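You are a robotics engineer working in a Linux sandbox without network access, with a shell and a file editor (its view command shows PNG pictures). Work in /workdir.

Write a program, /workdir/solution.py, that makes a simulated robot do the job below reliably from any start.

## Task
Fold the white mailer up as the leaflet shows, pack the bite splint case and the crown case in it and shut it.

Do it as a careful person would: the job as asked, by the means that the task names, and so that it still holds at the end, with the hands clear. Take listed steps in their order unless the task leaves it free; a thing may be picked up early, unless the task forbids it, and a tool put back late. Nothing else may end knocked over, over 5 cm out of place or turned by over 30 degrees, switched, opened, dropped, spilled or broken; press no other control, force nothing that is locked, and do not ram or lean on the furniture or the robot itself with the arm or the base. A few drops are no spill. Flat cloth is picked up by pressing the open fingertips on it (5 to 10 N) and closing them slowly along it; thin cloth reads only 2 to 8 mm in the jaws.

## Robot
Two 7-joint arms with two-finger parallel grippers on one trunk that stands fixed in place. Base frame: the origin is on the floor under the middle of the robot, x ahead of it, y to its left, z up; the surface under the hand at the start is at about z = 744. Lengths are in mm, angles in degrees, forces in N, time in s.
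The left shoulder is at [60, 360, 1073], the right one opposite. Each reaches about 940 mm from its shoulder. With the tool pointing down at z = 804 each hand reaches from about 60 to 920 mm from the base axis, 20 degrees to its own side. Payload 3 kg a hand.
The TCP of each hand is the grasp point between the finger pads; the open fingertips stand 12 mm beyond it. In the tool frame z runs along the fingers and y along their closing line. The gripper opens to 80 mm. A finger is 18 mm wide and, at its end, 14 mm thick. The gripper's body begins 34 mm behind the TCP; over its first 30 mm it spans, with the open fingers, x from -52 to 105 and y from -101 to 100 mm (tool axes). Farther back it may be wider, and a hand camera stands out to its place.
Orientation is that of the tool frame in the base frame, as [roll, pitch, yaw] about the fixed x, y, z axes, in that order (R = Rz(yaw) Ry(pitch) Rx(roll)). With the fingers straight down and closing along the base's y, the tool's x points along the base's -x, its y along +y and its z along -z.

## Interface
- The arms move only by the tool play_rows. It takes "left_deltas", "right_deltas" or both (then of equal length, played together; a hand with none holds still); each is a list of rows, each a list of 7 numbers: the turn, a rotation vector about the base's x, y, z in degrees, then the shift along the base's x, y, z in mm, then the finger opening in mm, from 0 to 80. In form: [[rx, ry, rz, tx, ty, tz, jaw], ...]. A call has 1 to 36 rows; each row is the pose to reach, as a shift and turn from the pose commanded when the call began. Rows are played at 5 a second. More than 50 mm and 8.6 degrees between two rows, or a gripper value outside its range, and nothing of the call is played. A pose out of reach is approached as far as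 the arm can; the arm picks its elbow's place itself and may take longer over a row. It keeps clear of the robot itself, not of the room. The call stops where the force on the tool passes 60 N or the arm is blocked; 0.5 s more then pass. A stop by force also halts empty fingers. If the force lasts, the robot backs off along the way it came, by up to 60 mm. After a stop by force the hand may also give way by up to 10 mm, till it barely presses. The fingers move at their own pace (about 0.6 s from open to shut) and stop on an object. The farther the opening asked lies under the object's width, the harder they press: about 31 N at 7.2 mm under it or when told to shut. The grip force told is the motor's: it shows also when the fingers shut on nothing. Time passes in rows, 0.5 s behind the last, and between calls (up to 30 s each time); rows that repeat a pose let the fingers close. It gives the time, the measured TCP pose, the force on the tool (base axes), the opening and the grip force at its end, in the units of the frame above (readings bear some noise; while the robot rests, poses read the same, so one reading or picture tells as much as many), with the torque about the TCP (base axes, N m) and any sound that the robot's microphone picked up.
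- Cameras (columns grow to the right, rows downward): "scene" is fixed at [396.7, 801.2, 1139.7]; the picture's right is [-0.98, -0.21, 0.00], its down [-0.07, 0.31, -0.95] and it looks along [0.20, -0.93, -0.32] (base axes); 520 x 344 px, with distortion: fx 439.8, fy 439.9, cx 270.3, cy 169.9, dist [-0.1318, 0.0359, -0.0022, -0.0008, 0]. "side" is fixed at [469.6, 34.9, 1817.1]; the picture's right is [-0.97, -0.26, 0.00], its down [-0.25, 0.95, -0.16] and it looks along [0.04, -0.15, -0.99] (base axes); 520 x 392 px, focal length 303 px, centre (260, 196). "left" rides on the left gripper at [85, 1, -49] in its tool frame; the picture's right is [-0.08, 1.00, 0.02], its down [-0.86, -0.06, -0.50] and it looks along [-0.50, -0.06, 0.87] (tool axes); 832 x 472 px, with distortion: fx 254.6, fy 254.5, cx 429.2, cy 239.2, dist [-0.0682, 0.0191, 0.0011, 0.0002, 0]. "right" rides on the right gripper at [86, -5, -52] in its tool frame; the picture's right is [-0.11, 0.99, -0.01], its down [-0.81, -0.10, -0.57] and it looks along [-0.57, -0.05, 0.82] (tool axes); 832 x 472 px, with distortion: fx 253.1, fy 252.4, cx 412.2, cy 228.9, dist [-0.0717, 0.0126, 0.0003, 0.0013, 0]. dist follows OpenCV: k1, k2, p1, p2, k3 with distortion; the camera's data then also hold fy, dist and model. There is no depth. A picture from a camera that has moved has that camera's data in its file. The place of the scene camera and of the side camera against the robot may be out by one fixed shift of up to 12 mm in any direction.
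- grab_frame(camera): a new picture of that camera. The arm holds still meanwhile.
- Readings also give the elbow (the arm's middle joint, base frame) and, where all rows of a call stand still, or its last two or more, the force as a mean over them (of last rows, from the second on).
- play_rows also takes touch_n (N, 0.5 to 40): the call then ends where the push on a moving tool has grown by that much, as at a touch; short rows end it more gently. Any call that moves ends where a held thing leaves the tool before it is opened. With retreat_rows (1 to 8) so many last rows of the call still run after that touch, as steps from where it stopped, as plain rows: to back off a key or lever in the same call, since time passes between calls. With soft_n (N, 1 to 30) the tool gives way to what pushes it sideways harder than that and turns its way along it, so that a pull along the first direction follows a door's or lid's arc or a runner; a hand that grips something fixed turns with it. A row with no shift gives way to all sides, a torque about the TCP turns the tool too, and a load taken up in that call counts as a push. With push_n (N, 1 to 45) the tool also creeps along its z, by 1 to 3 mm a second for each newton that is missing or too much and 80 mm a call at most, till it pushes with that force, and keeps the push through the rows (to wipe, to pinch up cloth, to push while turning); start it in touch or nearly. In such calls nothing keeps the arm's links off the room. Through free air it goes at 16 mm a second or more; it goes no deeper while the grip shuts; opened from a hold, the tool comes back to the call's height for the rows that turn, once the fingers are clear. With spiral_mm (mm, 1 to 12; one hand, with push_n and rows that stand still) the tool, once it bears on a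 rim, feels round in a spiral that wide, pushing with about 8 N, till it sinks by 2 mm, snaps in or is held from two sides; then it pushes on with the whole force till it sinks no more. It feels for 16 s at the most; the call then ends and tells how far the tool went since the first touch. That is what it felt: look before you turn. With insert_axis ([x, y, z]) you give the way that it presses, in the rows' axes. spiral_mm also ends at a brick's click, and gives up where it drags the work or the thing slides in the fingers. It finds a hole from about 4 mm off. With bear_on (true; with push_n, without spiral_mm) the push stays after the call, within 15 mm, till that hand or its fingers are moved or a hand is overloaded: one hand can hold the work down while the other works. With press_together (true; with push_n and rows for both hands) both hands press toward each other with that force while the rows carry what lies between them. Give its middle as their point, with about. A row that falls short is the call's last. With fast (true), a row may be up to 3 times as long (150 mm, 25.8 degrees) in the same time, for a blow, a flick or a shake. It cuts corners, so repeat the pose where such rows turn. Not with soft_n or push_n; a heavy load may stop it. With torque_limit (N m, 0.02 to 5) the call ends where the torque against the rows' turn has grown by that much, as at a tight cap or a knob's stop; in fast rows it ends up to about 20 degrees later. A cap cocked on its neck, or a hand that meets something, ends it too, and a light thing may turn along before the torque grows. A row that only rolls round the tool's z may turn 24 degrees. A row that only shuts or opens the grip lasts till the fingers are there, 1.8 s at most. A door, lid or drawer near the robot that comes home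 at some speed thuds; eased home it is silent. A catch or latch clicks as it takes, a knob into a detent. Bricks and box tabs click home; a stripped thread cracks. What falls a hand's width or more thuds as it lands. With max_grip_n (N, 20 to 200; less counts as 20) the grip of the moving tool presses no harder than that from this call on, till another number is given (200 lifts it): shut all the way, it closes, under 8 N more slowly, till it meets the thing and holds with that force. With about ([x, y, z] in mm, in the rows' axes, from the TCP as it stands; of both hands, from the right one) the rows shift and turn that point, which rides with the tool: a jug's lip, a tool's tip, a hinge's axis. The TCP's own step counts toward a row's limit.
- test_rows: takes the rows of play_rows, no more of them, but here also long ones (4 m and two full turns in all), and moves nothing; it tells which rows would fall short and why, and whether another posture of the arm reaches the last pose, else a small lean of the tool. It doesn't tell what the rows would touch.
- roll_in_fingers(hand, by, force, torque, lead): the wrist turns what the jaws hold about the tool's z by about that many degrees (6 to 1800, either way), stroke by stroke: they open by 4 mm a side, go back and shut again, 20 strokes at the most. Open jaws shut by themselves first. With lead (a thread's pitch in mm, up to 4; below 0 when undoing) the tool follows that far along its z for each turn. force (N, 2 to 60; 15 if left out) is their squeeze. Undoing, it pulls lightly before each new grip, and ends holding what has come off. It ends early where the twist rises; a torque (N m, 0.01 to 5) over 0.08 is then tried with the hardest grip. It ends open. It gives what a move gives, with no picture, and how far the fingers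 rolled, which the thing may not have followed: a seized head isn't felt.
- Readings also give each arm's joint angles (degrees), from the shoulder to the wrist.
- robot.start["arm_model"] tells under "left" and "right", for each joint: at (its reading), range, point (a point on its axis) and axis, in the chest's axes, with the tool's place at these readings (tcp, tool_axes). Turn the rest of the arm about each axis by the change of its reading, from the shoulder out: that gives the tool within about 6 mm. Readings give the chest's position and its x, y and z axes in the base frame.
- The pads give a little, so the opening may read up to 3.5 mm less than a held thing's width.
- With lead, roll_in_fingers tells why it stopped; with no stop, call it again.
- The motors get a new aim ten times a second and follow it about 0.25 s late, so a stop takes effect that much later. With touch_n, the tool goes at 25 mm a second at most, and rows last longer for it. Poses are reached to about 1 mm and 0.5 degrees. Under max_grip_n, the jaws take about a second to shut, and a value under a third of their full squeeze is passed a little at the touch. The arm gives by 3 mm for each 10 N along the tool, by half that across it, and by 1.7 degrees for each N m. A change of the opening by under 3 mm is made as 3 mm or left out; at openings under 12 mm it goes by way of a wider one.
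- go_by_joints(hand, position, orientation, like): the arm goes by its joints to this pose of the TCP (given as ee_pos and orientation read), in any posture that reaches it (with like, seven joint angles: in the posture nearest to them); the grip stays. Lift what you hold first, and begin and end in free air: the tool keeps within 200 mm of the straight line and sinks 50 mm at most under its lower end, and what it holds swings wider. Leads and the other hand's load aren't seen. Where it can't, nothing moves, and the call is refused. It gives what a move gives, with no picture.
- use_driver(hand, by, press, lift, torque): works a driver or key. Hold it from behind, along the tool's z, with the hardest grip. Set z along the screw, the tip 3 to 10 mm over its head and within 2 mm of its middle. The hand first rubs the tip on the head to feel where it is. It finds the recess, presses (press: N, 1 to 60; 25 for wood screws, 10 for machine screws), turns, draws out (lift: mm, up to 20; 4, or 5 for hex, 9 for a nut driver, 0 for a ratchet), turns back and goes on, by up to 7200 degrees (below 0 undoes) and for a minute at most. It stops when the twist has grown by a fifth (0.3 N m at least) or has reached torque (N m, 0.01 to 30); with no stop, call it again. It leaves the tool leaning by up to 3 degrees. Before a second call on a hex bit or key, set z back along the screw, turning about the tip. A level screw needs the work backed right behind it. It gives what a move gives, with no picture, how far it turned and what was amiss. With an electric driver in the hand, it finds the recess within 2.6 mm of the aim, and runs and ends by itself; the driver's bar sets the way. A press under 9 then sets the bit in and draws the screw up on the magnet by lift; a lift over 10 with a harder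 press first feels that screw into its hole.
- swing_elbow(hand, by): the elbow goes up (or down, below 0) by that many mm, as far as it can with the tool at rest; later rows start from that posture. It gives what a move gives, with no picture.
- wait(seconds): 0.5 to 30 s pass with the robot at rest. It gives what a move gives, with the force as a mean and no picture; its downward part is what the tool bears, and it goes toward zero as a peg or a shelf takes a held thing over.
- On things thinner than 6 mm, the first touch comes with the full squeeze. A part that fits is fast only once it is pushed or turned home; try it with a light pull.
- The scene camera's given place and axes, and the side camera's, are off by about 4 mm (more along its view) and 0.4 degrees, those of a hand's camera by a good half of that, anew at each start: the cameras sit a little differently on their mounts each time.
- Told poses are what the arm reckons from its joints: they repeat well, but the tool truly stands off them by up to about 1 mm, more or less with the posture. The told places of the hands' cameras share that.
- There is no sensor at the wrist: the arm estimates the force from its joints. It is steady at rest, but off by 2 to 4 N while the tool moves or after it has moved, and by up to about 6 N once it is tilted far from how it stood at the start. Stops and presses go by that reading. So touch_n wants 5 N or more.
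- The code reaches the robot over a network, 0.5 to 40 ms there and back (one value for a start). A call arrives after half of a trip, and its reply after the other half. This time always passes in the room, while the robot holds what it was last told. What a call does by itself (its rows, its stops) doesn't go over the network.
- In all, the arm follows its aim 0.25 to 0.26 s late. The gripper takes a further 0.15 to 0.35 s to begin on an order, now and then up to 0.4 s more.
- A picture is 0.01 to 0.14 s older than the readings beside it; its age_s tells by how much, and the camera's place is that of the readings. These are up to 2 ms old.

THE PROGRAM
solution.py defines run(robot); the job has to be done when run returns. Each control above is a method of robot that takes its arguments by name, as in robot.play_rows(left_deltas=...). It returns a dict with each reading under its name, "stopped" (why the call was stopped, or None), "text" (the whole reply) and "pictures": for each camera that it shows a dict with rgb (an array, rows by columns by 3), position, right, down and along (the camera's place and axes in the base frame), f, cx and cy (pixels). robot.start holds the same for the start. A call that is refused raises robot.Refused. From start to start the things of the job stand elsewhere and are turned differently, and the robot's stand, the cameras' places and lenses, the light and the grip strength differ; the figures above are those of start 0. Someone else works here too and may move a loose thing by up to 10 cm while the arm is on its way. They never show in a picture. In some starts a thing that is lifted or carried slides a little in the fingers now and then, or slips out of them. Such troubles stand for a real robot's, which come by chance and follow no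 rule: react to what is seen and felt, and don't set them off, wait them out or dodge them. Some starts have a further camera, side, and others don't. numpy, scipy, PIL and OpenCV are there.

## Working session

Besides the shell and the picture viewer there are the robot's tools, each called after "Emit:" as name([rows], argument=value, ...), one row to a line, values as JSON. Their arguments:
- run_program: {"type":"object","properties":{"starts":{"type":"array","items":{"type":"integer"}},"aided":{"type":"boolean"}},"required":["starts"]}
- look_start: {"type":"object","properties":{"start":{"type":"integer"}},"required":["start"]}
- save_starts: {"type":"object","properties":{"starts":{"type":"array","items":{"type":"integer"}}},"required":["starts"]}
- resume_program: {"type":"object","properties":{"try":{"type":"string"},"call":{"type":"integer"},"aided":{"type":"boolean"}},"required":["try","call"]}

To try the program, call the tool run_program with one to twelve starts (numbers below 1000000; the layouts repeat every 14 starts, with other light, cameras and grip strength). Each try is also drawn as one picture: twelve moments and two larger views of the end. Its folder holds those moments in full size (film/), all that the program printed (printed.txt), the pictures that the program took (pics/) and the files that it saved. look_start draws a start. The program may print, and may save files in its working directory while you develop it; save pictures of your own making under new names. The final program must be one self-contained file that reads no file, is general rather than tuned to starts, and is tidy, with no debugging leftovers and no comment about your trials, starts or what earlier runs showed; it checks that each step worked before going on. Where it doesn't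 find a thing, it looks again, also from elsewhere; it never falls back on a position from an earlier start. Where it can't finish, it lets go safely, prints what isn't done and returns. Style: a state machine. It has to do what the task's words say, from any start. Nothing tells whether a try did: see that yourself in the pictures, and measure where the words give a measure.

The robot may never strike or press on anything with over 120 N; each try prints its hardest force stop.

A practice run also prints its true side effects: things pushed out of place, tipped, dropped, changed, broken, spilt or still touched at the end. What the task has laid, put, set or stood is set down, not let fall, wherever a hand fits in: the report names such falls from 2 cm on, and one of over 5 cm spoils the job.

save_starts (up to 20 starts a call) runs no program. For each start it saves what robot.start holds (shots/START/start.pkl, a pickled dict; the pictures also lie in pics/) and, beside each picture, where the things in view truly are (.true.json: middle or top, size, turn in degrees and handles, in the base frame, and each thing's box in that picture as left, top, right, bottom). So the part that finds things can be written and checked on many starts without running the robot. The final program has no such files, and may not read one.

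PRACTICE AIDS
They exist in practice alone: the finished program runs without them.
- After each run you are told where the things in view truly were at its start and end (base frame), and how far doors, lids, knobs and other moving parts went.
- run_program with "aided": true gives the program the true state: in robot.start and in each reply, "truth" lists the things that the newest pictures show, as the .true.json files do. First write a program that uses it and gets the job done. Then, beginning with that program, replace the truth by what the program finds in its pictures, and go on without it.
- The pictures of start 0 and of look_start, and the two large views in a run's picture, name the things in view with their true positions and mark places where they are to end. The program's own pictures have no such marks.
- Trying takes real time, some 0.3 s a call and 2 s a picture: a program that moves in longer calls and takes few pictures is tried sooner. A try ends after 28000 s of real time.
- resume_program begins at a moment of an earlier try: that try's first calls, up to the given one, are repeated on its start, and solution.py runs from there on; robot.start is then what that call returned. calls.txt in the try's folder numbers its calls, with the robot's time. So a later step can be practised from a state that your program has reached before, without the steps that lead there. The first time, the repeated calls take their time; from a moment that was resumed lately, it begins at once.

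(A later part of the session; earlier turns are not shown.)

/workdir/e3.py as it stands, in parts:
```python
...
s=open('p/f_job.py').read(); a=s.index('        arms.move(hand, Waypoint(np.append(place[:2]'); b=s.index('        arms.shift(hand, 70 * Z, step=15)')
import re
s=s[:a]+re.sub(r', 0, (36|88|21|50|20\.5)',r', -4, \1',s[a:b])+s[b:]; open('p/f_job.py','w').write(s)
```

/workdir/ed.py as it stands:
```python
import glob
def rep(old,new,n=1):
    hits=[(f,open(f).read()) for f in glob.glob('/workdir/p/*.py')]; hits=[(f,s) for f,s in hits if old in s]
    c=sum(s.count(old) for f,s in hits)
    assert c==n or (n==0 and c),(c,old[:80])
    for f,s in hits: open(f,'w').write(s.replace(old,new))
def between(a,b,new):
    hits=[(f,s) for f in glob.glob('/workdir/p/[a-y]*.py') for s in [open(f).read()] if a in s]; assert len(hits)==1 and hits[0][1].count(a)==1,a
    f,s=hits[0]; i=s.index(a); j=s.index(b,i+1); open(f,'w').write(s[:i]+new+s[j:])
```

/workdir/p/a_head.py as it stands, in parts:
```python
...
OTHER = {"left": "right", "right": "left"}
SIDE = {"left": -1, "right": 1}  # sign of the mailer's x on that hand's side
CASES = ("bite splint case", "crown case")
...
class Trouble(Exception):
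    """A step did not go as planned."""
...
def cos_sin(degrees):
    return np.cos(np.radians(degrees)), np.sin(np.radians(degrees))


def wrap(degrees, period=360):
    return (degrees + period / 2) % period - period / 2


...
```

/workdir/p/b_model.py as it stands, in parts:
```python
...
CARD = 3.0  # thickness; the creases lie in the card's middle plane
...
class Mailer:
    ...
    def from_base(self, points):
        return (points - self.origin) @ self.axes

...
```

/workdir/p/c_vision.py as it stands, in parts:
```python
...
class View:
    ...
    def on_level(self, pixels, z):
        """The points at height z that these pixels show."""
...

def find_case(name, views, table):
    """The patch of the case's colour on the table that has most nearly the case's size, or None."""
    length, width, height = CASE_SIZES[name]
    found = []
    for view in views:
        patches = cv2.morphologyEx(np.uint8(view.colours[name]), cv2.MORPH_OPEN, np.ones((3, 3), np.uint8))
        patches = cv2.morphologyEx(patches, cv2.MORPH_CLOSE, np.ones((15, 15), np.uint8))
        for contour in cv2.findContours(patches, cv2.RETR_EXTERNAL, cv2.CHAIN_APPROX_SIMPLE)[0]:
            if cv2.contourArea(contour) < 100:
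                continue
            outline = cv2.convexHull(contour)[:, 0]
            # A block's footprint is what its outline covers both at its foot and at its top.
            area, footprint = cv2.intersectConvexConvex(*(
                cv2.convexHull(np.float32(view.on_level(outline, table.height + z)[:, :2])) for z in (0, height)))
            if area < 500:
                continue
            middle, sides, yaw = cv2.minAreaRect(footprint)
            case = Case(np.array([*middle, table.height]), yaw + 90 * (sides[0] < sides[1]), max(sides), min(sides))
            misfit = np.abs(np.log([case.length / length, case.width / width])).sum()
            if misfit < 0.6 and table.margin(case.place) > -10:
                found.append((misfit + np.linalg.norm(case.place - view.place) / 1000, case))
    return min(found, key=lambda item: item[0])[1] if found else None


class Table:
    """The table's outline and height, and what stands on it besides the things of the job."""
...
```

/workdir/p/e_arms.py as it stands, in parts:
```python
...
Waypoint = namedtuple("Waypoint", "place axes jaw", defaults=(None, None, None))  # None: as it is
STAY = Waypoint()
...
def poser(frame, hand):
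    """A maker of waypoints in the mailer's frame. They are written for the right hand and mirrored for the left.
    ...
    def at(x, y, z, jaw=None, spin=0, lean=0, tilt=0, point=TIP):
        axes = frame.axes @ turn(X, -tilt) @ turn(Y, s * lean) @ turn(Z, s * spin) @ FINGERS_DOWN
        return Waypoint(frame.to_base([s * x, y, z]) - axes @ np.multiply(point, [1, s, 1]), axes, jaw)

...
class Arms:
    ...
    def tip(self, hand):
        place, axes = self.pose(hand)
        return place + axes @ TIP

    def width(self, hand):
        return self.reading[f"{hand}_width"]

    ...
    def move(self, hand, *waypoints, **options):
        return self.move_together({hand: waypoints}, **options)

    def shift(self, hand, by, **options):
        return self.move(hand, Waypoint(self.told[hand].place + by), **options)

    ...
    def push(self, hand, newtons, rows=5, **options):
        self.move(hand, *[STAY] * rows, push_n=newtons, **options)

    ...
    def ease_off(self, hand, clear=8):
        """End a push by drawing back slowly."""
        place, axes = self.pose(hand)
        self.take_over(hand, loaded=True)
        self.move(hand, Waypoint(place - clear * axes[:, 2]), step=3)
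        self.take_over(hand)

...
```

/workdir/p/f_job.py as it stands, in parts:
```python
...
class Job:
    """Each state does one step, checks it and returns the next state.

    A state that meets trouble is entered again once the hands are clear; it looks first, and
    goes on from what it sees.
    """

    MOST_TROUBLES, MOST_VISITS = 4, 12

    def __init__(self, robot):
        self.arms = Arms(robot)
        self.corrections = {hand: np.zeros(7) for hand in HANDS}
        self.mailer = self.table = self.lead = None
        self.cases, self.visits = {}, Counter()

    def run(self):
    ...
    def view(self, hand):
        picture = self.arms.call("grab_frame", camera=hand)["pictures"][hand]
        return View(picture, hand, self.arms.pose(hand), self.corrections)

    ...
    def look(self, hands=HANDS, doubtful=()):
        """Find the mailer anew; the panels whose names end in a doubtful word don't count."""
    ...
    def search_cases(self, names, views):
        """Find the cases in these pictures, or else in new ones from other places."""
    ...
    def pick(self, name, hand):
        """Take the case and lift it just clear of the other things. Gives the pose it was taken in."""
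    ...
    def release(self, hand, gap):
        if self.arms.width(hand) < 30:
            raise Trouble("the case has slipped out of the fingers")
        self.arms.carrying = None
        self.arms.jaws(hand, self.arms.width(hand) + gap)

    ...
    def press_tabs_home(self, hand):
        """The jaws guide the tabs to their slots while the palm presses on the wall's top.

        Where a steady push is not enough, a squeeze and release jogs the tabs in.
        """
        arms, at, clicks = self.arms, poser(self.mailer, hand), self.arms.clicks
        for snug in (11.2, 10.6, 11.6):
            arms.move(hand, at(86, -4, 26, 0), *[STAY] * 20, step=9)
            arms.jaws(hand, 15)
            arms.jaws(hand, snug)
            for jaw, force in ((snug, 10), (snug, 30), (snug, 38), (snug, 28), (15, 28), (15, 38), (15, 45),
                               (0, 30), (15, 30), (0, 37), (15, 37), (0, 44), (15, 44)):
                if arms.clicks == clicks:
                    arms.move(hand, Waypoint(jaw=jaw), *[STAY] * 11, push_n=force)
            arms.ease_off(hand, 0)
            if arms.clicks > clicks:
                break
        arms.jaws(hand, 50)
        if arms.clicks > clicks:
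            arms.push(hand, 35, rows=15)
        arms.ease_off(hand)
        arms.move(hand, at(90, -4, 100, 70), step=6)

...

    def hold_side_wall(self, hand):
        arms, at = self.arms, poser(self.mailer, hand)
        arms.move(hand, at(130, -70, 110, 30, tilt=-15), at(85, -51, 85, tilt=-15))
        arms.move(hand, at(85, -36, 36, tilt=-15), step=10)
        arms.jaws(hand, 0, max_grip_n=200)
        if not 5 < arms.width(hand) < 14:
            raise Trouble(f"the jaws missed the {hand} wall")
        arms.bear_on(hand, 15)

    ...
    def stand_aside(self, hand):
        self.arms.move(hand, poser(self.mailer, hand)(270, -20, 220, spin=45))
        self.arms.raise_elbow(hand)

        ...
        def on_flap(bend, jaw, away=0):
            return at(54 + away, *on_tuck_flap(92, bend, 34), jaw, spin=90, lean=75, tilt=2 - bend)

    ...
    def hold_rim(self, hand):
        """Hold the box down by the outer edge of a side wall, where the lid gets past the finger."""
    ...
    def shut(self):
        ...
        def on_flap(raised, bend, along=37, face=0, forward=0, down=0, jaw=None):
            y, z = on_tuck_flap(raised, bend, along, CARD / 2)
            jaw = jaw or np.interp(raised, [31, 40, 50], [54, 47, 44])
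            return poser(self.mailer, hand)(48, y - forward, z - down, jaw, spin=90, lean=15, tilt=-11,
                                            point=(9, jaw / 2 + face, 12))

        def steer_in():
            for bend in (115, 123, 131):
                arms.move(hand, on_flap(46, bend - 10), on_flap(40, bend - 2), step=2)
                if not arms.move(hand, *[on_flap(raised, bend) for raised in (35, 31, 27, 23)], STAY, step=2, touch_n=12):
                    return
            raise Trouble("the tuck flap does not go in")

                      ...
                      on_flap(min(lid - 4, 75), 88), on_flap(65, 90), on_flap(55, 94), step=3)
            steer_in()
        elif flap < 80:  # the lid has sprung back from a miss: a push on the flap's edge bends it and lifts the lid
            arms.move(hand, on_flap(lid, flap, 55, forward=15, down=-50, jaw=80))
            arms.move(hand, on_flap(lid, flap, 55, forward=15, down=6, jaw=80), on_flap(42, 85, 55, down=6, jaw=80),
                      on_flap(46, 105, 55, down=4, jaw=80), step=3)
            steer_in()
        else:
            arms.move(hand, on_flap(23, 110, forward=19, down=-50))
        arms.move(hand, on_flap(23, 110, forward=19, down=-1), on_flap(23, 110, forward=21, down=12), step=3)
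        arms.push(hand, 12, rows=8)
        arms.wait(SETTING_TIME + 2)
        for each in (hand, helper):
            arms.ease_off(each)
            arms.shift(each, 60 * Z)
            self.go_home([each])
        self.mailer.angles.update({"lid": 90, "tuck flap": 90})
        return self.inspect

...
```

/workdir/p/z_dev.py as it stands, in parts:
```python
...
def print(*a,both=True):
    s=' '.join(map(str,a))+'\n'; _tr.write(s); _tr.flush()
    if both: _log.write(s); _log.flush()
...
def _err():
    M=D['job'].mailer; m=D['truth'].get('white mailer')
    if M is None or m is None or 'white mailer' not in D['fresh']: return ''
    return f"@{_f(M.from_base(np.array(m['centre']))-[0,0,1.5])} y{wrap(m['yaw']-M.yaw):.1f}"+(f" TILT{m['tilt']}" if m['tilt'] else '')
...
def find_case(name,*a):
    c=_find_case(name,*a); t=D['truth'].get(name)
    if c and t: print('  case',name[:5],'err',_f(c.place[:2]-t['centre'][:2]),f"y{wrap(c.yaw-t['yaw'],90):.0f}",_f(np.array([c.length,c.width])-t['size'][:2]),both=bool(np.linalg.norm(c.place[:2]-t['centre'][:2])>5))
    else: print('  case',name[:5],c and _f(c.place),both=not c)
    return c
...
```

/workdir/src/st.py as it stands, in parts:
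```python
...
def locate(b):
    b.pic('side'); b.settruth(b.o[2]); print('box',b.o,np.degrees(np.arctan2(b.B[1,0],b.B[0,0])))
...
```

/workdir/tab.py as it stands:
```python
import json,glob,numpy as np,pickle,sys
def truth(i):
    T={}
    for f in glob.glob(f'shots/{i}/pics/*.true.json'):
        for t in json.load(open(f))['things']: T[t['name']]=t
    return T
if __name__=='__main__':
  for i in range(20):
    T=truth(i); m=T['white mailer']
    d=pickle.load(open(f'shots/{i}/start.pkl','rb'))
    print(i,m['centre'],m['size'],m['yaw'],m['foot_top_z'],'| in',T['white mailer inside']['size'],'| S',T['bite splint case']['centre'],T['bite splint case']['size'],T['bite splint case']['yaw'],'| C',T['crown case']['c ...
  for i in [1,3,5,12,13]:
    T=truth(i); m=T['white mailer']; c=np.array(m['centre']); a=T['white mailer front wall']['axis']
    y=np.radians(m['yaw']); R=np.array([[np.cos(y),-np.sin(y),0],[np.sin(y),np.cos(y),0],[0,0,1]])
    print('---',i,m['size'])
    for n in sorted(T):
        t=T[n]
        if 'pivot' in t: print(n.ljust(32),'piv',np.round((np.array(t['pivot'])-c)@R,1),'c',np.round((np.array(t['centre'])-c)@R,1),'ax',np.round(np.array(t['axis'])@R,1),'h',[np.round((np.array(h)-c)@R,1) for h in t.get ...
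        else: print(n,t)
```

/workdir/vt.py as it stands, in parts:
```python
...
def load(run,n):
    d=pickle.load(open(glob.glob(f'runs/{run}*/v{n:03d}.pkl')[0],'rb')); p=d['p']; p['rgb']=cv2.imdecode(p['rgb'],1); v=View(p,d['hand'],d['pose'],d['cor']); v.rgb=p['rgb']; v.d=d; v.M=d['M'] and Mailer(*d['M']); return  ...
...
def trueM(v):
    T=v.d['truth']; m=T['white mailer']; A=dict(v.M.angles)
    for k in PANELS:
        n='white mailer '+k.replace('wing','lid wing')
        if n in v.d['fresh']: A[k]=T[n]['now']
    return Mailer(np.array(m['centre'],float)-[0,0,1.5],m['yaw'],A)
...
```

```bash
cd /workdir && ./ts 462 483 062_start26 | sed -E 's/Lw=.. Rw=..//' | cut -c1-150; ./ts 474 488 062_start27 | sed -E 's/Lw=.. Rw=..//' | cut -c1-150; ./tr 316 323 062_start27 | cut -c1-200
```

```text
462 shut:1354 |l -150.0,0.7,260.0 F -2,0,1 w44.0 |r 89.4,-79.5,62.4 F 7,-9,28 w78.7 | tuck=48  Ri=88 @-1.1,0.4,-0.5 y-0.5
463 shut:1357 |l -40.0,63.3,260.4 F -1,-0,0 w44.0 |r 89.3,-79.4,62.4 F 7,-9,29 w78.7 | tuck=48  Ri=88 @-1.1,0.4,-0.5 y-0.5
464 shut:1358 |l -40.2,21.1,175.7 F -2,0,3 w43.8 |r 89.2,-79.2,62.3 F 6,-8,29 w78.8 | lid=13 tuck=84  Lt=92 Li=88 Ri=88 @-1.1,0.4,-0.5 y-0.5
465 shut:1358 |l -40.5,-13.5,140.6 F -2,-2,4 w44.0 |r 89.2,-79.1,62.3 F 6,-8,28 w78.8 | lid=35 tuck=92  Lt=92 Li=88 Ri=88 @-1.1,0.4,-0.5 y-0.5
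466 shut:1360 |l -40.6,-16.1,107.9 F -4,-3,3 w47.5 |r 89.2,-79.0,62.3 F 6,-8,29 w78.8 | lid=51 tuck=114  Lt=92 Li=88 Ri=88 @-1.1,0.4,-0.5 y-0.5
467 shut:1360 |l -40.4,-18.0,83.0 F -5,-6,10 w54.2 |r 88.8,-78.9,62.0 F 6,-7,28 w79.0 | lid=67 tuck=114  Lt=92 Li=88 @-1.1,0.4,-0.5 y-0.5
468 shut:1368 |l -41.6,-39.0,72.2 F -6,1,13 w54.6 |r 88.0,-78.0,62.2 F 5,-7,30 w79.0 | lid=79 tuck=99  Li=88 @-5.7,-6.9,-0.5 y4.5
469 shut:1369 |l -41.5,-38.9,72.2 F -5,2,12 w54.5 |r 88.0,-77.9,62.2 F 5,-7,30 w79.0 | lid=79 tuck=99  Li=88 @-5.7,-6.9,-0.5 y4.5
470 shut:1370 |l -41.6,-38.9,72.2 F -5,2,12 w54.5 |r 88.0,-77.7,62.2 F 5,-6,29 w79.1 | lid=79 tuck=99  Li=88 @-5.7,-6.9,-0.5 y4.5
471 shut:1372 |l -43.6,-42.6,78.7 F -2,-0,0 w53.8 |r 88.0,-77.6,62.2 F 5,-6,29 w79.1 | lid=80 tuck=99  Li=88 @-5.7,-6.9,-0.5 y4.5
472 shut:1373 |l -42.8,-42.3,138.3 F -1,-0,0 w53.8 |r 88.0,-77.6,62.2 F 5,-7,30 w79.1 | lid=80 tuck=99  Ri=88 @-5.7,-6.9,-0.5 y4.5
474 shut:1372 |r 91.5,-82.4,66.9 F 0,0,1 w79.9 | lid=80 tuck=99  Ri=88 @-4.7,-5.8,-0.5 y4.5
475 shut:1373 |r 92.0,-82.5,126.7 F 0,2,-0 w79.9 | lid=80 tuck=99  Ri=88 @-4.7,-5.8,-0.5 y4.5
== inspect call 476 t1084
477 inspect:1380 |l -140.2,-89.7,259.0 F -1,-1,0 w53.8 |r 140.3,-89.9,260.0 F -0,2,1 w79.9 | lid=80 tuck=99  Li=88 Ri=88 @-4.7,-5.8,-0.5 y4.5
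look 480 moved -4.0,-6.0 4.3 L 1485 @-0.7,0.2,-0.5 y0.2 lid=80 tuck=99  Li=88 Ri=88
481 inspect:1382 |l -150.3,-50.7,190.8 F -0,-0,-0 w53.8 |r 149.3,-49.4,189.8 F 0,0,1 w79.9 |  Li=88 Ri=88 @-0.7,0.2,-0.5 y0.2
shape lid ajar [947, 692, 1821, 1552]  Li=88 Ri=88
== shut call 483 t1097
474 shut:1358 |l -39.7,-13.8,139.3 F 2,-0,4 w44.0 |r 89.4,-77.8,61.8 F 4,-10,28 w78.8 | lid=37 tuck=92  Lt=88 Rt=93 Ri=87 @-1.7,1.4,-0.2 y-0.1
475 shut:1360 |l -39.9,-16.9,107.1 F -1,-3,4 w47.2 |r 89.4,-77.7,61.8 F 4,-9,28 w78.8 | lid=52 tuck=112  Lt=88 Rt=93 Ri=87 @-1.7,1.4,-0.2 y-0.1
476 shut:1360 |l -39.7,-17.4,82.1 F -2,-4,10 w54.0 |r 89.3,-77.6,61.8 F 4,-8,28 w78.8 | lid=69 tuck=114  Lt=88 Rt=93 @-1.7,1.4,-0.2 y-0.1
477 shut:1368 |l -41.7,-37.8,73.1 F -5,2,16 w54.2 |r 88.3,-76.4,61.7 F 1,-5,30 w79.2 | lid=78 tuck=102  Lt=88 Rt=93 @-5.7,-5.6,-0.2 y5.9
478 shut:1369 |l -41.7,-37.9,73.1 F -3,5,13 w54.4 |r 88.3,-76.5,61.7 F 1,-5,30 w79.2 | lid=78 tuck=102  Lt=88 Rt=93 @-5.7,-5.6,-0.2 y5.9
479 shut:1370 |l -41.6,-38.0,73.1 F -2,4,14 w54.2 |r 88.4,-76.3,61.7 F 1,-5,30 w79.2 | lid=79 tuck=102  Lt=88 Rt=93 @-5.7,-5.6,-0.2 y5.9
480 shut:1372 |l -42.9,-42.9,78.2 F -1,2,-0 w53.6 |r 88.3,-76.2,61.7 F 1,-5,30 w79.2 | lid=79 tuck=99  Lt=88 Rt=93 @-5.7,-6.6,-0.2 y5.9
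481 shut:1373 |l -43.0,-42.9,138.1 F 0,1,0 w53.6 |r 88.4,-76.3,61.7 F 1,-4,29 w79.2 | lid=79 tuck=99  Lt=88 Rt=93 Ri=87 @-5.7,-6.6,-0.2 y5.9
485 shut:1372 |r 91.8,-81.5,66.6 F -2,1,1 w79.6 | lid=78 tuck=99  Rt=93 Ri=87 @-3.7,-4.6,-0.2 y3.9
486 shut:1373 |r 92.0,-81.5,126.1 F -1,2,0 w79.6 | lid=78 tuck=99  Lt=88 Rt=93 Ri=87 @-3.7,-4.6,-0.2 y3.9
== inspect call 487 t1072
488 inspect:1380 |l -139.9,-89.3,259.6 F 0,-0,-0 w53.6 |r 140.0,-89.8,259.1 F 0,0,1 w79.6 | lid=78 tuck=99  Lt=88 Rt=93 Ri=87 @-3.7,-4.6,-0.2 y3
  316 press_tabs_home:1187 |l -87.7,-5.0,24.4 F 0,-0,0 w50.2 e232,1278 j28,6 |r 82.9,-12.3,65.2 F -1,-4,26 w0.0 e264,1330 j31,-7 |  @-1.7,2.5,-0.2 y-0.0
  317 press_tabs_home:1188 |l -90.2,-4.1,99.4 F 0,-0,-1 w70.2 e252,1317 j27,7 |r 82.9,-12.3,65.2 F -1,-4,26 w0.0 e265,1330 j31,-7 |  @-1.7,2.5,-0.2 y-0.0
  NOTE 318 go_home:750 left hand out of reach, approached as far as the arm can: row 3 (row 3: the arm would meet the other arm; short by 16.0 mm and 5.0 degrees)
  318 go_home:750 |l -105.0,-29.3,145.7 F 1,-1,-1 w70.2 e277,1349 j23,11 |r 82.7,-12.2,65.2 F -1,-3,25 w0.0 e264,1330 j31,-7 |  @-1.7,2.5,-0.2 y-0.0
  look 318 moved 0.0,0.0 0.0 L 730 @-1.7,2.5,-0.2 y-0.0 
roll second side: the left arm does not get there
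  319 withdraw:801 |l -105.0,-29.2,145.5 F -0,-0,0 w70.2 e222,1345 j62,-28 |r 82.9,-12.2,65.2 F -1,-4,26 w0.0 e265,1330 j31,-7 |  @-1.7,2.5,-0.2 y-0.0
  320 withdraw:803 |l -104.3,-29.3,145.8 F -1,-0,0 w80.0 e222,1345 j62,-28 |r 82.9,-12.2,65.2 F -1,-4,25 w0.0 e264,1330 j31,-7 |  @-1.7,2.5,-0.2 y-0.0
  NOTE 321 withdraw:804 left hand out of reach, approached as far as the arm can: row 1 (row 1: the arm would meet the other arm; short by 8.0 mm and 0.0 degrees)
  321 withdraw:804 |l -104.3,-29.3,145.8 F -1,-0,0 w80.0 e222,1345 j62,-28 |r 82.9,-12.2,65.2 F -1,-4,25 w0.0 e264,1330 j31,-7 |  @-1.7,2.5,-0.2 y-0.0
while lifting the left hand clear: the left arm does not get there
  322 withdraw:801 |r 84.0,-12.5,65.8 F -2,3,9 w0.0 e265,1331 j31,-7 |  @-1.7,2.5,0.8 y-0.0
  323 withdraw:804 |r 104.1,-16.0,150.1 F -1,1,3 w0.0 e302,1370 j32,-12 |  @-0.7,0.5,-0.2 y-0.0
```

```bash
cd /workdir && cat > /tmp/e.py <<'EOF'
from ed import *
rep('''            arms.move(hand, on_flap(23, 110, forward=19, down=-50))
        arms.move(hand, on_flap(23, 110, forward=19, down=-1), on_flap(23, 110, forward=21, down=12), step=3)
        arms.push(hand, 12, rows=8)''','''            arms.move(hand, on_flap(23, 110, forward=19, down=-50, jaw=75))
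        arms.move(hand, on_flap(23, 110, forward=19, down=1, jaw=75), STAY,
                  on_flap(23, 110, forward=24, down=14, jaw=79), step=3)
        arms.push(hand, 15, rows=8)''')
rep('STAY, step=2, touch_n=12','STAY, step=2, touch_n=15')
rep('''        arms.move(hand, at(90, -4, 100, 70), step=6)''','''        arms.move(hand, at(90, -4, 90, 70), at(130, -4, 125), step=6)''')
EOF
PYTHONPATH=. python /tmp/e.py; grep -n "def packed" -A52 p/f_job.py | head -5; cat cs.py; cat add2.py | head -20
```

```text
511:    def packed(self, name):
512-        return np.all(np.abs(self.mailer.from_base(self.cases[name].place)[:2]) < [70, 45])
513-
514-    def draw_clear(self, name, hand):
515-        """A case that lies too near the box for the open hand is drawn away under the fingertips."""
import sys,glob,pickle,numpy as np
for f in sorted(glob.glob(f'runs/{sys.argv[1]}/v*.pkl')):
    d=pickle.load(open(f,'rb')); T=d['truth']
    if d['state'] not in sys.argv[2:]: continue
    m=T['white mailer']; y=np.radians(m['yaw']); R=np.array([[np.cos(y),-np.sin(y),0],[np.sin(y),np.cos(y),0],[0,0,1]])
    print(f[-8:-4],*[f"{n[:5]} {((np.array(T[n]['centre'])-m['centre'])@R).round()[:2]} {T[n]['size']}" for n in ('bite splint case','crown case')])
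def exp(s,hand):
    a=s.arms; at=poser(s.mailer,hand); c0=a.clicks
    def tab(t):
        T=D['truth']; o,w,i=[T[f'white mailer {hand} '+k]['now'] for k in SIDE_FLAP]; p=np.array([88.3,1.5])+63*np.array(cos_sin(o))+6.9*np.array(cos_sin(o+w))+63*np.array(cos_sin(o+w+i))
        print('  ',t,o,w,i,'tab',_f(p,2),'tip',_f(s.mailer.from_base(a.tip(hand))),'F',_f(a.force(hand)@s.mailer.axes,0),a.width(hand),_err(),a.clicks)
    a.move(hand, at(86, -4, 26, 0), *[STAY] * 20, step=9); tab('squeeze')
    a.move(hand, Waypoint(jaw=13), *[STAY] * 9, push_n=10)
    a.push(hand,28,rows=15); tab('push')
    for k in [1]*8+[-2]*4:
        p,ax,_=a.told[hand]; R=turn(s.mailer.axes[:,1],-k*SIDE[hand]); piv=p-46*ax[:,2]
        a.move(hand,Waypoint(piv+R@(p-piv),R@ax),*[STAY]*3,push_n=33); tab(f'lean{k}')
        if a.clicks>c0: break
    else: raise _Stop
    a.push(hand,36,rows=10); tab('push36')
    a.ease_off(hand, 0); a.jaws(hand, 20); a.push(hand, 30, rows=10); tab('end'); a.ease_off(hand); a.shift(hand, 60 * Z, step=8)
Job.press_tabs_home=exp
```

```bash
cd /workdir && cat > t.py <<'EOF'
from vt import *
import os
for run in sorted(glob.glob('runs/05[45]*')+glob.glob('runs/06*')):
    run=os.path.basename(run)
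    for f in sorted(glob.glob(f'runs/{run}/s*.pkl')):
        S=pickle.load(open(f,'rb'))
        if S['state']!='pack': continue
        ns=[int(g[-7:-4]) for g in sorted(glob.glob(f'runs/{run}/v*.pkl')) if int(g[-7:-4])>S['n']][:2]
        V=[load(run,n) for n in ns]; M=trueM(V[0]); T=Table.__new__(Table); T.height=S['table'][0]; T.outline=np.array(S['table'][1])
        out=''
        for name in CASES:
            t=V[0].d['truth'][name]; tp=M.from_base(np.array(t['centre']))
            if abs(tp[0])>80: continue
            c=find_case(name,V,T)
            if not c: out+=f' {name[:4]} None'; continue
            p=M.from_base(c.place); cc,ss=np.abs(cos_sin(c.yaw-M.yaw))
            out+=f" {name[:4]} d{(p-tp)[:2].round()} {c.length:.0f}x{c.width:.0f} edge {abs(p[0])+(cc*c.length+ss*c.width)/2:.0f} true {abs(tp[0])+t['size'][1]/2:.0f}"
        if out: print(run,S['n'],out)
EOF
python t.py
```

```text
054_start0 316  bite d[3. 3.] 69x51 edge 67 true 63
054_start0 337  bite d[5. 3.] 69x49 edge 68 true 63 crow d[4. 2.] 49x49 edge 45 true 51
054_start1 386  bite d[4. 3.] 67x52 edge 69 true 62
054_start1 415  bite d[5. 4.] 69x51 edge 68 true 62 crow d[-4.  2.] 46x45 edge 54 true 51
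054_start2 318  bite d[4. 3.] 71x51 edge 69 true 63
054_start2 341  bite d[6. 4.] 74x46 edge 66 true 63 crow d[5. 3.] 50x48 edge 45 true 51
054_start4 347  bite d[-2.  4.] 73x52 edge 62 true 61
054_start4 376  bite d[-6.  4.] 74x46 edge 62 true 61 crow d[-3.  4.] 50x49 edge 45 true 50
055_start1 351  bite d[5. 3.] 68x52 edge 69 true 62
055_start1 372  bite d[5. 3.] 67x51 edge 70 true 62 crow d[5. 1.] 44x44 edge 45 true 52
055_start6 334  bite d[-4.  4.] 80x58 edge 68 true 63
055_start6 357  bite d[-5.  4.] 79x57 edge 70 true 63 crow d[-5.  3.] 45x41 edge 43 true 51
055_start7 330  bite d[5. 4.] 71x52 edge 70 true 61
055_start7 351  bite d[8. 5.] 71x46 edge 69 true 61 crow d[5. 2.] 48x48 edge 44 true 49
060_start12 396  bite d[-2.  3.] 69x49 edge 64 true 62
060_start12 417  bite d[-3.  2.] 70x48 edge 65 true 62 crow d[6. 2.] 49x46 edge 55 true 51
060_start8 359  bite d[-3.  3.] 68x47 edge 63 true 62
060_start8 382  bite d[-5.  3.] 68x41 edge 60 true 62 crow d[-4.  3.] 50x47 edge 44 true 51
060_start9 338  bite d[-3.  4.] 70x51 edge 65 true 62
060_start9 359  bite d[-3.  4.] 71x51 edge 65 true 62 crow d[5. 3.] 48x45 edge 55 true 52
061_start13 382  bite d[-2.  3.] 72x51 edge 64 true 62
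061_start13 404  bite d[-2.  2.] 71x51 edge 65 true 62
061_start13 425  bite d[-3.  3.] 71x50 edge 66 true 62 crow d[-4.  2.] 47x44 edge 44 true 50
062_start11 325  bite d[4. 4.] 70x52 edge 69 true 64
062_start11 348  bite d[7. 4.] 70x45 edge 69 true 64 crow d[5. 2.] 54x51 edge 45 true 50
062_start26 355  bite d[-2.  3.] 64x46 edge 65 true 63
062_start26 378  bite d[-2.  2.] 64x46 edge 63 true 63 crow d[6. 2.] 50x48 edge 57 true 52
062_start27 360  bite d[-3.  3.] 70x51 edge 64 true 60
062_start27 387  bite d[-4.  2.] 70x50 edge 66 true 62 crow d[-4.  1.] 49x46 edge 46 true 52
062_start3 333  bite d[-2.  1.] 70x50 edge 65 true 63
062_start3 354  bite d[-2.  1.] 70x50 edge 64 true 63 crow d[-4.  1.] 44x43 edge 45 true 50
```

```bash
cd /workdir && cat > /tmp/e.py <<'EOF'
from ed import *
rep('def find_case(name, views, table):','def find_case(name, views, table, raised=0.0):')
rep('view.on_level(outline, table.height + z)','view.on_level(outline, table.height + raised + z)')
between('''    def packed(self, name):''','''    def hold_side_wall(''','''    def locate(self, name):
        """The hand on the case's side of the mailer, and the case's x and y as that hand's waypoints have them."""
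        x, y, _ = self.mailer.from_base(self.cases[name].place)
        return "right" if x > 0 else "left", abs(x), y

    def packed(self, name):
        _, x, y = self.locate(name)
        return x < 75 and abs(y) < 50

    def outer_edge(self, name):
        case = self.cases[name]
        return self.locate(name)[1] + np.abs(cos_sin(case.yaw - self.mailer.yaw)) @ [case.length, case.width] / 2

    def look_inside(self, names):
        self.stand_aside(OTHER[self.lead])
        self.arms.move(self.lead, poser(self.mailer, self.lead)(0, -10, 130, 80), STAY, STAY)
        views = [self.view(self.lead)]
        self.cases.update({name: find_case(name, views, self.table, CARD) or self.cases[name] for name in names})

    def slide(self, name, outward):
        """Slide a case sideways under the closed fingertips, where the open jaws have no room."""
        arms, (hand, x, y) = self.arms, self.locate(name)
        at = poser(self.mailer, hand)

        def above(z):
            if self.packed(name):
                return at(x, min(y, 10), z, 0, lean=-7, point=(0, -14, 12))
            return at(x + 8, y, z, 0, spin=90, lean=25, point=(9, 0, 12))

        self.stand_aside(OTHER[hand])
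        arms.move(hand, above(190), above(70))
        if not arms.move(hand, above(8), step=3, touch_n=6):
            raise Trouble(f"the fingertips missed the {name}")
        arms.shift(hand, -2.5 * Z)
        arms.shift(hand, self.mailer.axes @ X * SIDE[hand] * outward, step=3)
        arms.shift(hand, 120 * Z, step=15)

    def pack(self):
        """Make one move toward having the cases side by side in the box, with room for the lid's wings."""
        self.search_cases(CASES, self.look())
        inside = [name for name in CASES if self.packed(name)]
        waiting = [name for name in CASES if name not in inside]
        if inside:
            self.look_inside(inside)
        for name in inside:
            room = WING_ROOM - self.outer_edge(name)
            if room < -5 or waiting and room > 4:
                self.slide(name, room)
                return self.pack
        if not waiting:
            return self.crease_wings
        _, x, y = self.locate(waiting[0])
        if x < 215 and abs(y) < 180:
            self.slide(waiting[0], 250 - x)
        else:
            self.put_in(waiting[0], *inside)
        return self.pack

    def put_in(self, name, neighbour=None):
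        arms, (hand, x, y) = self.arms, self.locate(name)
        at = poser(self.mailer, hand)
        side = -1 if neighbour and self.locate(neighbour)[0] == hand else 1
        self.stand_aside(OTHER[hand])
        arms.move(hand, at(270, 0, 250, spin=45))
        self.pick(name, hand)
        slot = side * (50 - arms.width(hand) / 2)
        arms.move(hand, Waypoint(np.append(at(max(x, 265), y, 0).place[:2], arms.told[hand].place[2])),
                  at(265, -4, 36), at(200, -4, 36), at(150, -4, 88), at(slot, -4, 88), step=20)
        arms.move(hand, at(slot, -4, 26 if neighbour else 21), step=5, touch_n=7)  # a finger stays above the neighbour
        if self.mailer.from_base(arms.tip(hand))[2] > 31:
            raise Trouble(f"the {name} does not go down into the box")
        self.release(hand, 4)
        arms.move(hand, at(slot, -4, 90), step=8)
        arms.move(hand, at(150, -20, 150))

''')
rep('''LID = (''','''WING_ROOM = 61  # cases that end here leave a gap for the lid's wings
LID = (''')
EOF
PYTHONPATH=. python /tmp/e.py; cat > add1.py <<'EOF'
_put=Job.put_in
def put(s,name,nb=None):
    _put(s,name,nb)
    if nb:
        s.look(); s.look_inside([nb]); s.slide(nb,17)
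Job.put_in=put
_li=Job.look_inside
def li(s,names):
    _li(s,names); T=D['truth']
    print('  inside',*[f"{n[:4]} est {s.outer_edge(n):.1f} true {abs(s.mailer.from_base(np.array(T[n]['centre']))[0])+T[n]['size'][1]/2:.1f} y{wrap(T[n]['yaw']-s.mailer.yaw,90):.0f}" for n in names],_err())
Job.look_inside=li
EOF
./mk resume=062_start3:310 add=add1.py
```

```text
(no output)
```

Emit:
resume_program(try="062_start3", call=310, aided=true)

```text
start 3: the program ran to its end; ended at 968 s after 154 calls; force stops 1, the hardest at 79 N; side effects: none; picture: runs/063_start3/film.png
truly, at the start (base frame, mm): white mailer middle [579.0, 277.0, 737.0], turned -147.0 degrees; bite splint case middle [619.0, 537.0, 745.0], turned -104.0 degrees; white mailer inside top [581.0, 274.0, 738.0], turned -147.0 degrees; crown case middle [827.0, -56.0, 744.0], turned -171.0 degrees; steriliser box middle [518.0, 888.0, 768.0], turned 1.0 degrees
truly, at the end (base frame, mm): white mailer middle [576.0, 91.0, 737.0], turned -90.0 degrees; bite splint case middle [572.0, 110.0, 748.0], turned -180.0 degrees; white mailer inside top [580.0, 91.0, 738.0], turned -90.0 degrees; crown case middle [783.0, -176.0, 744.0], turned -171.0 degrees; white mailer lid middle [634.0, 91.0, 855.0], turned to -0.6 degrees (shut 90.0, open 0.0); white mailer tuck flap middle [635.0, 91.0, 937.0], turned to -0.0 degrees (shut 90.0, open 0.0); white mailer left lid wing middle [633.0, 191.0, 855.0], turned to -0.0 degrees (shut 90.0, open 0.0); white mailer left wall top middle [575.0, 176.0, 800.0], turned to 89.1 degrees (shut 90.0, open 0.0); white mailer right lid wing middle [634.0, -9.0, 855.0], turned to 0.1 degrees (shut 90.0, open 0.0); white mailer right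 wall top middle [576.0, 6.0, 800.0], turned to 88.2 degrees (shut 90.0, open 0.0); white mailer front wall middle [519.0, 91.0, 768.0], turned to 89.5 degrees (shut 90.0, open 0.0); white mailer back wall middle [632.0, 91.0, 768.0], turned to 89.5 degrees (shut 90.0, open 0.0); white mailer left inner wall middle [575.0, 172.0, 769.0], turned to 90.3 degrees (shut 90.0, open 0.0); white mailer left outer wall middle [575.0, 179.0, 768.0], turned to 89.6 degrees (shut 90.0, open 0.0); white mailer left front ear middle [544.0, 176.0, 767.0], turned to 89.5 degrees (shut 90.0, open 0.0); white mailer left back ear middle [607.0, 176.0, 767.0], turned to 89.5 degrees (shut 90.0, open 0.0)
truly, parts that move: white mailer back wall turns from 90 (shut) to 0 (open) degrees: -0 at the start, -0 to 89.5 on the way, 89.5 at the end; white mailer right back ear turns from 90 (shut) to 0 (open) degrees: 0 at the start, 0 to 160 on the way, 89.5 at the end; white mailer right outer wall turns from 90 (shut) to 0 (open) degrees: -0 at the start, -2 to 90.6 on the way, 90.3 at the end; white mailer front wall turns from 90 (shut) to 0 (open) degrees: 0 at the start, -0.1 to 92.4 on the way, 89.5 at the end; white mailer lid turns from 90 (shut) to 0 (open) degrees: -0 at the start, -3.4 to -0 on the way, -0.6 at the end; white mailer right wall top turns from 90 (shut) to 0 (open) degrees: -0 at the start, -0.4 to 90.4 on the way, 88.2 at the end; white mailer left back ear turns from 90 (shut) to 0 (open) degrees: 0 at the start, 0 to 160.5 on the way, 89.5 at the end; white mailer left outer wall turns from 90 (shut) to 0 (open) degrees: -0 at the start, -0 to 90.5 on the way, 89.6 at the end
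```

```bash
cd /workdir && ./lg 1; ./ts 310 600 $(ls runs | tail -1) | grep -E "slide|shut:.*lid" | sed -E 's/Lw=.. Rw=..//' | cut -c1-130
```

```text
#### 063_start3
 [pack 310] .17 [pack 330] .16
  inside bite est 51.5 true 50.2 y-0 @-0.2,0.8,0.5 y-0.2 [pack 342] .16
  inside bite est 50.8 true 50.2 y-0 @0.8,1.4,0.5 y-0.2 [pack 354] .17
  inside bite est 50.0 true 49.7 y-0 @0.3,0.6,0.5 y-0.1 [pack 366] .16
  inside bite est 50.4 true 49.6 y-0 @0.4,1.5,0.5 y-0.2 [pack 378] .16
  inside bite est 51.4 true 49.9 y1 @0.1,0.8,0.5 y0.6 [pack 390] .16
  inside bite est 50.3 true 49.0 y-0 @0.0,1.0,0.5 y-0.3 [pack 402] .16
  inside bite est 49.8 true 48.8 y-0 @0.2,0.7,0.5 y-0.1 [pack 414] .16
  inside bite est 49.4 true 48.8 y-0 @0.2,0.8,0.5 y-0.2 [pack 426] .16
  inside bite est 48.9 true 48.6 y-0 @0.4,1.2,0.5 y-0.2 [pack 440] .16
  inside bite est 47.9 true 48.1 y-0 @-0.1,1.3,0.5 y-0.1 [pack 452] .17
  inside bite est 47.6 true 47.3 y-0 @-0.3,1.2,0.5 y-0.1
Not done: the step 'pack' and all that follows it. The mailer is not packed and shut.
END t968 bite  -27,-2,13 y-0 crown 259,209,9 y9
338 slide:1221 |l -10.8,-1.1,68.5 F 2,1,0 w0.0 |  @-0.2,0.8,0.5 y-0.2
NOTE 339 slide:1222 stopped in row 16 (left hand): the force on the tool changed by as much as was asked
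339 slide:1222 |l -10.4,-0.6,30.0 F 1,-1,1 w0.0 |  @0.8,1.8,0.5 y-0.2
340 slide:1224 |l -9.8,-0.1,29.1 F 3,-0,6 w0.0 |  @0.8,1.8,0.5 y-0.2
341 slide:1225 |l -20.8,-0.5,28.0 F 2,-0,5 w0.0 |  @-4.2,1.9,0.5 y-0.2
342 slide:1226 |l -20.3,-1.0,147.4 F 2,0,-1 w0.0 |  @-3.2,2.9,0.5 y-0.2
350 slide:1221 |l -10.3,0.6,68.8 F 1,-1,-0 w0.0 |  @0.8,1.4,0.5 y-0.2
NOTE 351 slide:1222 stopped in row 15 (left hand): the force on the tool changed by as much as was asked
351 slide:1222 |l -10.3,0.5,31.0 F 2,0,1 w0.0 |  @0.8,1.4,0.5 y-0.2
352 slide:1224 |l -9.7,0.5,30.5 F 0,-0,4 w0.0 |  @0.8,1.4,0.5 y-0.2
353 slide:1225 |l -19.5,-0.6,30.4 F 1,-1,7 w0.0 |  @-4.2,0.4,0.5 y-0.2
354 slide:1226 |l -20.3,-0.3,148.8 F 1,2,1 w0.0 |  @-4.2,0.4,0.5 y-0.2
362 slide:1221 |l -10.3,0.5,68.6 F 1,1,2 w0.0 |  @0.3,0.6,0.5 y-0.1
NOTE 363 slide:1222 stopped in row 16 (left hand): the force on the tool changed by as much as was asked
363 slide:1222 |l -9.3,1.5,29.9 F 1,0,2 w0.0 |  @0.3,2.6,0.5 y-0.1
364 slide:1224 |l -8.5,1.1,29.7 F 2,-1,7 w0.0 |  @1.3,2.6,0.5 y0.9
365 slide:1225 |l -19.9,1.5,29.3 F 3,0,6 w0.0 |  @-4.7,2.6,0.5 y0.9
366 slide:1226 |l -20.6,0.6,146.7 F 2,-1,1 w0.0 |  @-5.7,2.6,0.5 y-0.1
374 slide:1221 |l -9.6,0.3,68.4 F 0,0,4 w0.0 |  @0.4,1.5,0.5 y-0.2
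NOTE 375 slide:1222 stopped in row 16 (left hand): the force on the tool changed by as much as was asked
375 slide:1222 |l -9.4,0.2,29.8 F 0,1,2 w0.0 |  @1.4,1.5,0.5 y-0.2
376 slide:1224 |l -9.1,-0.3,29.7 F 2,0,8 w0.0 |  @2.4,2.5,0.5 y0.8
377 slide:1225 |l -20.7,-0.2,27.9 F 3,1,3 w0.0 |  @-2.6,2.5,0.5 y0.8
378 slide:1226 |l -20.6,-0.2,147.6 F 3,0,0 w0.0 |  @-2.6,2.5,0.5 y0.8
386 slide:1221 |l -10.8,-0.4,68.6 F 1,1,0 w0.0 |  @0.1,0.8,0.5 y0.6
NOTE 387 slide:1222 stopped in row 15 (left hand): the force on the tool changed by as much as was asked
387 slide:1222 |l -10.2,-0.7,31.3 F 2,0,2 w0.0 |  @1.1,1.8,0.5 y0.6
388 slide:1224 |l -9.6,-0.8,30.3 F 1,-1,4 w0.0 |  @1.1,0.8,0.5 y0.6
389 slide:1225 |l -19.0,-1.1,30.1 F 2,-0,6 w0.0 |  @-3.9,0.8,0.5 y0.6
390 slide:1226 |l -20.3,-1.2,147.9 F 2,-0,1 w0.0 |  @-4.9,0.8,0.5 y-0.4
398 slide:1221 |l -9.7,0.1,68.8 F 2,-0,2 w0.0 |  @0.0,1.0,0.5 y-0.3
NOTE 399 slide:1222 stopped in row 15 (left hand): the force on the tool changed by as much as was asked
399 slide:1222 |l -10.0,0.1,30.5 F 1,0,3 w0.0 |  @1.0,1.0,0.5 y0.7
400 slide:1224 |l -9.6,-0.5,29.7 F -1,-1,6 w0.0 |  @1.0,1.0,0.5 y-0.3
401 slide:1225 |l -20.3,-0.7,29.7 F 2,1,4 w0.0 |  @-5.0,1.0,0.5 y-0.3
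402 slide:1226 |l -20.8,-0.3,148.3 F 1,2,0 w0.0 |  @-5.0,1.0,0.5 y-0.3
410 slide:1221 |l -10.5,-0.1,68.8 F 1,1,2 w0.0 |  @0.2,0.7,0.5 y-0.1
NOTE 411 slide:1222 stopped in row 14 (left hand): the force on the tool changed by as much as was asked
411 slide:1222 |l -8.9,-0.5,31.7 F 1,1,3 w0.0 |  @0.2,1.7,0.5 y-0.1
412 slide:1224 |l -9.2,-0.6,30.8 F 1,-1,6 w0.0 |  @0.2,1.7,0.5 y-0.1
413 slide:1225 |l -20.8,-0.3,30.8 F 3,0,4 w0.0 |  @-5.8,1.7,0.5 y-0.1
414 slide:1226 |l -21.3,-1.1,148.6 F 1,0,1 w0.0 |  @-5.8,1.7,0.5 y-0.1
422 slide:1221 |l -9.6,0.2,68.9 F 2,-2,2 w0.0 |  @0.2,0.8,0.5 y-0.2
NOTE 423 slide:1222 stopped in row 15 (left hand): the force on the tool changed by as much as was asked
423 slide:1222 |l -9.6,-0.5,30.2 F 1,0,2 w0.0 |  @1.2,1.8,0.5 y-0.2
424 slide:1224 |l -9.0,-0.2,29.8 F 2,-1,6 w0.0 |  @1.2,1.8,0.5 y-0.2
425 slide:1225 |l -20.3,0.0,29.6 F 3,1,5 w0.0 |  @-5.8,1.8,0.5 y-0.2
426 slide:1226 |l -21.3,-0.3,148.2 F 2,1,1 w0.0 |  @-5.8,1.8,0.5 y-0.2
436 slide:1221 |l -9.1,-0.9,68.0 F 2,1,0 w0.0 |  @0.4,1.2,0.5 y-0.2
NOTE 437 slide:1222 stopped in row 15 (left hand): the force on the tool changed by as much as was asked
437 slide:1222 |l -8.5,-0.1,30.5 F 1,0,1 w0.0 |  @1.4,1.2,0.5 y-0.2
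438 slide:1224 |l -8.4,-0.5,30.0 F 1,0,5 w0.0 |  @1.4,1.2,0.5 y-0.2
439 slide:1225 |l -19.6,-1.2,29.7 F 3,-2,7 w0.0 | Rt=88 @-7.6,1.3,0.5 y-0.2
440 slide:1226 |l -21.3,-0.6,148.5 F 1,0,2 w0.0 | Rt=88 @-7.6,1.3,0.5 y-0.2
448 slide:1221 |l -9.0,-1.4,69.2 F -0,3,3 w0.0 | Rt=88 @-0.1,1.3,0.5 y-0.1
NOTE 449 slide:1222 stopped in row 15 (left hand): the force on the tool changed by as much as was asked
449 slide:1222 |l -8.5,-1.3,30.5 F 2,1,1 w0.0 | Rt=88 @0.9,2.3,0.5 y-0.1
450 slide:1224 |l -7.7,-1.2,30.1 F 3,0,4 w0.0 | Rt=88 @1.9,2.3,0.5 y-0.1
451 slide:1225 |l -20.2,-1.1,29.7 F 3,0,7 w0.0 | Rt=88 @-6.1,2.3,0.5 y-0.1
452 slide:1226 |l -21.8,-1.7,147.3 F 1,0,0 w0.0 | Rt=88 @-7.1,2.3,0.5 y-0.1
460 slide:1221 |l -7.9,-0.2,68.3 F 1,-0,1 w0.0 | Rt=88 @-0.3,1.2,0.5 y-0.1
NOTE 461 slide:1222 stopped in row 15 (left hand): the force on the tool changed by as much as was asked
461 slide:1222 |l -7.2,-0.3,30.5 F 1,-0,4 w0.0 | Rt=88 @0.7,2.2,0.5 y-0.1
462 slide:1224 |l -7.2,-0.8,30.0 F 0,-0,7 w0.0 | Rt=88 @0.7,2.2,0.5 y-0.1
463 slide:1225 |l -19.9,-0.8,29.5 F 2,1,4 w0.0 | Rt=88 @-7.3,2.2,0.5 y-0.1
464 slide:1226 |l -21.7,-0.7,148.2 F 3,0,-0 w0.0 | Rt=88 @-8.3,2.2,0.5 y-0.1
```

```bash
cd /workdir && cat > /tmp/e.py <<'EOF'
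from ed import *
between('''    def outer_edge(self, name):''','''    def put_in(''','''    def edges(self, name):
        """How far from the box's middle the case's inner and outer edges lie."""
        case, x = self.cases[name], self.locate(name)[1]
        half = np.abs(cos_sin(case.yaw - self.mailer.yaw)) @ [case.length, case.width] / 2
        return x - half, x + half

    def look_inside(self, names):
        self.stand_aside(OTHER[self.lead])
        self.arms.move(self.lead, poser(self.mailer, self.lead)(0, -10, 130, 80), STAY, STAY)
        views = [self.view(self.lead)]
        self.cases.update({name: find_case(name, views, self.table, CARD) or self.cases[name] for name in names})
        self.stand_aside(self.lead)

    def slide(self, hand, over_case, outward):
        """Slide a case sideways under the closed fingertips."""
        arms = self.arms
        arms.move(hand, over_case._replace(place=over_case.place + 90 * Z), over_case)
        if arms.shift(hand, -60 * Z, step=3, touch_n=6):
            arms.shift(hand, -3 * Z)
            arms.shift(hand, self.mailer.axes @ X * SIDE[hand] * outward, step=3)
        arms.shift(hand, 120 * Z, step=15)
        self.stand_aside(hand)

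    def draw_from_wall(self, name):
        hand, x, y = self.locate(name)
        self.hold_rim(OTHER[hand])
        self.slide(hand, poser(self.mailer, hand)(x - 4, min(y, 10), 70, 0, lean=-6), WING_ROOM - 3 - self.edges(name)[1])
        self.arms.ease_off(OTHER[hand])
        self.arms.shift(OTHER[hand], 60 * Z)

    def push_aside(self, name):
        (hand, _, y), (inner, outer) = self.locate(name), self.edges(name)

        def beside(x, z):
            return poser(self.mailer, hand)(x, min(y, 0), z, 0, point=(0, 14, 12))

        self.arms.move(hand, beside(inner - 9, 130), beside(inner - 9, 60))
        self.arms.move(hand, beside(inner - 9, 20.5), beside(inner + WING_ROOM - outer, 20.5), step=4)
        self.arms.shift(hand, 110 * Z, step=15)

    def pack(self):
        """Make one move toward having the cases side by side in the box, with room for the lid's wings."""
        self.search_cases(CASES, self.look())
        inside = [name for name in CASES if self.packed(name)]
        waiting = [name for name in CASES if name not in inside]
        if inside and self.visits[self.pack] < 10:
            self.look_inside(inside)
            name = max(inside, key=lambda name: self.edges(name)[1])
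            if self.edges(name)[1] > WING_ROOM + 7:
                self.draw_from_wall(name)
                return self.pack
            if waiting and self.edges(name)[1] < WING_ROOM - 5:
                self.push_aside(name)
                return self.pack
        if not waiting:
            return self.crease_wings
        hand, x, y = self.locate(waiting[0])
        if x < 215 and abs(y) < 180:  # too near the box for the open hand
            self.slide(hand, poser(self.mailer, hand)(x, y, 70, 0, spin=90, lean=25), 250 - x)
        else:
            self.put_in(waiting[0], *inside)
        return self.pack

''')
rep('MOST_TROUBLES, MOST_VISITS = 4, 12','MOST_TROUBLES, MOST_VISITS = 5, 15')
EOF
PYTHONPATH=. python /tmp/e.py; cat > add1.py <<'EOF'
_pa=Job.push_aside
def pa(s,name):
    global WING_ROOM
    WING_ROOM=80 if s.visits[s.pack]<3 else 61; _pa(s,name); WING_ROOM=61
Job.push_aside=pa
_li=Job.look_inside
def li(s,names):
    _li(s,names); T=D['truth']
    print('  inside',*[f"{n[:4]} est {s.edges(n)[1]:.1f} true {abs(s.mailer.from_base(np.array(T[n]['centre']))[0])+T[n]['size'][1]/2:.1f} y{wrap(T[n]['yaw']-s.mailer.yaw,90):.0f}" for n in names],_err())
    if s.visits[s.pack]>6: raise _Stop
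Job.look_inside=li
EOF
./mk resume=062_start3:310 add=add1.py
```

```text
(no output)
```

Emit:
resume_program(try="062_start3", call=310, aided=true)

```text
start 3: the program ran to its end; ended at 927 s after 121 calls; force stops 0; side effects: none; picture: runs/064_start3/film.png
truly, at the start (base frame, mm): white mailer middle [579.0, 277.0, 737.0], turned -147.0 degrees; bite splint case middle [619.0, 537.0, 745.0], turned -104.0 degrees; white mailer inside top [581.0, 274.0, 738.0], turned -147.0 degrees; crown case middle [827.0, -56.0, 744.0], turned -171.0 degrees; steriliser box middle [518.0, 888.0, 768.0], turned 1.0 degrees
truly, at the end (base frame, mm): white mailer middle [568.0, 28.0, 737.0], turned -90.0 degrees; bite splint case middle [565.0, 59.0, 748.0], turned -180.0 degrees; white mailer inside top [572.0, 28.0, 738.0], turned -90.0 degrees; crown case middle [783.0, -176.0, 744.0], turned -171.0 degrees; white mailer right lid wing middle [626.0, -72.0, 855.0], turned to 0.1 degrees (shut 90.0, open 0.0); white mailer left lid wing middle [625.0, 128.0, 855.0], turned to -0.0 degrees (shut 90.0, open 0.0); white mailer right wall top middle [568.0, -58.0, 800.0], turned to 89.3 degrees (shut 90.0, open 0.0); white mailer left wall top middle [567.0, 113.0, 800.0], turned to 89.1 degrees (shut 90.0, open 0.0); white mailer right outer wall middle [568.0, -61.0, 768.0], turned to 89.6 degrees (shut 90.0, open 0.0); white mailer left outer wall middle [567.0, 116.0, 768.0], turned to 89.6 degrees (shut 90.0, open 0.0); white mailer left front ear middle [535.0, 113.0, 767.0], turned to 89.5 degrees (shut 90.0, open 0.0); white mailer right inner wall middle [568.0, -54.0, 769.0], turned to 90.1 degrees (shut 90.0, open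 0.0); white mailer left inner wall middle [567.0, 109.0, 769.0], turned to 90.3 degrees (shut 90.0, open 0.0); white mailer tuck flap middle [627.0, 28.0, 937.0], turned to -0.0 degrees (shut 90.0, open 0.0); white mailer lid middle [626.0, 28.0, 855.0], turned to -0.6 degrees (shut 90.0, open 0.0); white mailer front wall middle [511.0, 27.0, 768.0], turned to 89.5 degrees (shut 90.0, open 0.0)
truly, parts that move: white mailer left wall top turns from 90 (shut) to 0 (open) degrees: 89.1 at the start, 89.1 to 89.1 on the way, 89.1 at the end; white mailer left lid wing turns from 90 (shut) to 0 (open) degrees: -0 at the start, -0 to -0 on the way, -0 at the end; white mailer left inner wall turns from 90 (shut) to 0 (open) degrees: 90.3 at the start, 90.3 to 90.3 on the way, 90.3 at the end; white mailer left outer wall turns from 90 (shut) to 0 (open) degrees: 89.6 at the start, 89.6 to 89.6 on the way, 89.6 at the end; white mailer lid turns from 90 (shut) to 0 (open) degrees: -0.6 at the start, -0.6 to -0.6 on the way, -0.6 at the end; white mailer front wall turns from 90 (shut) to 0 (open) degrees: 89.4 at the start, 89.4 to 89.5 on the way, 89.5 at the end; white mailer tuck flap turns from 90 (shut) to 0 (open) degrees: -0 at the start, -0 to -0 on the way, -0 at the end; white mailer back wall turns from 90 (shut) to 0 (open) degrees: 89.5 at the start, 89.5 to 89.5 on the way, 89.5 at the end
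```

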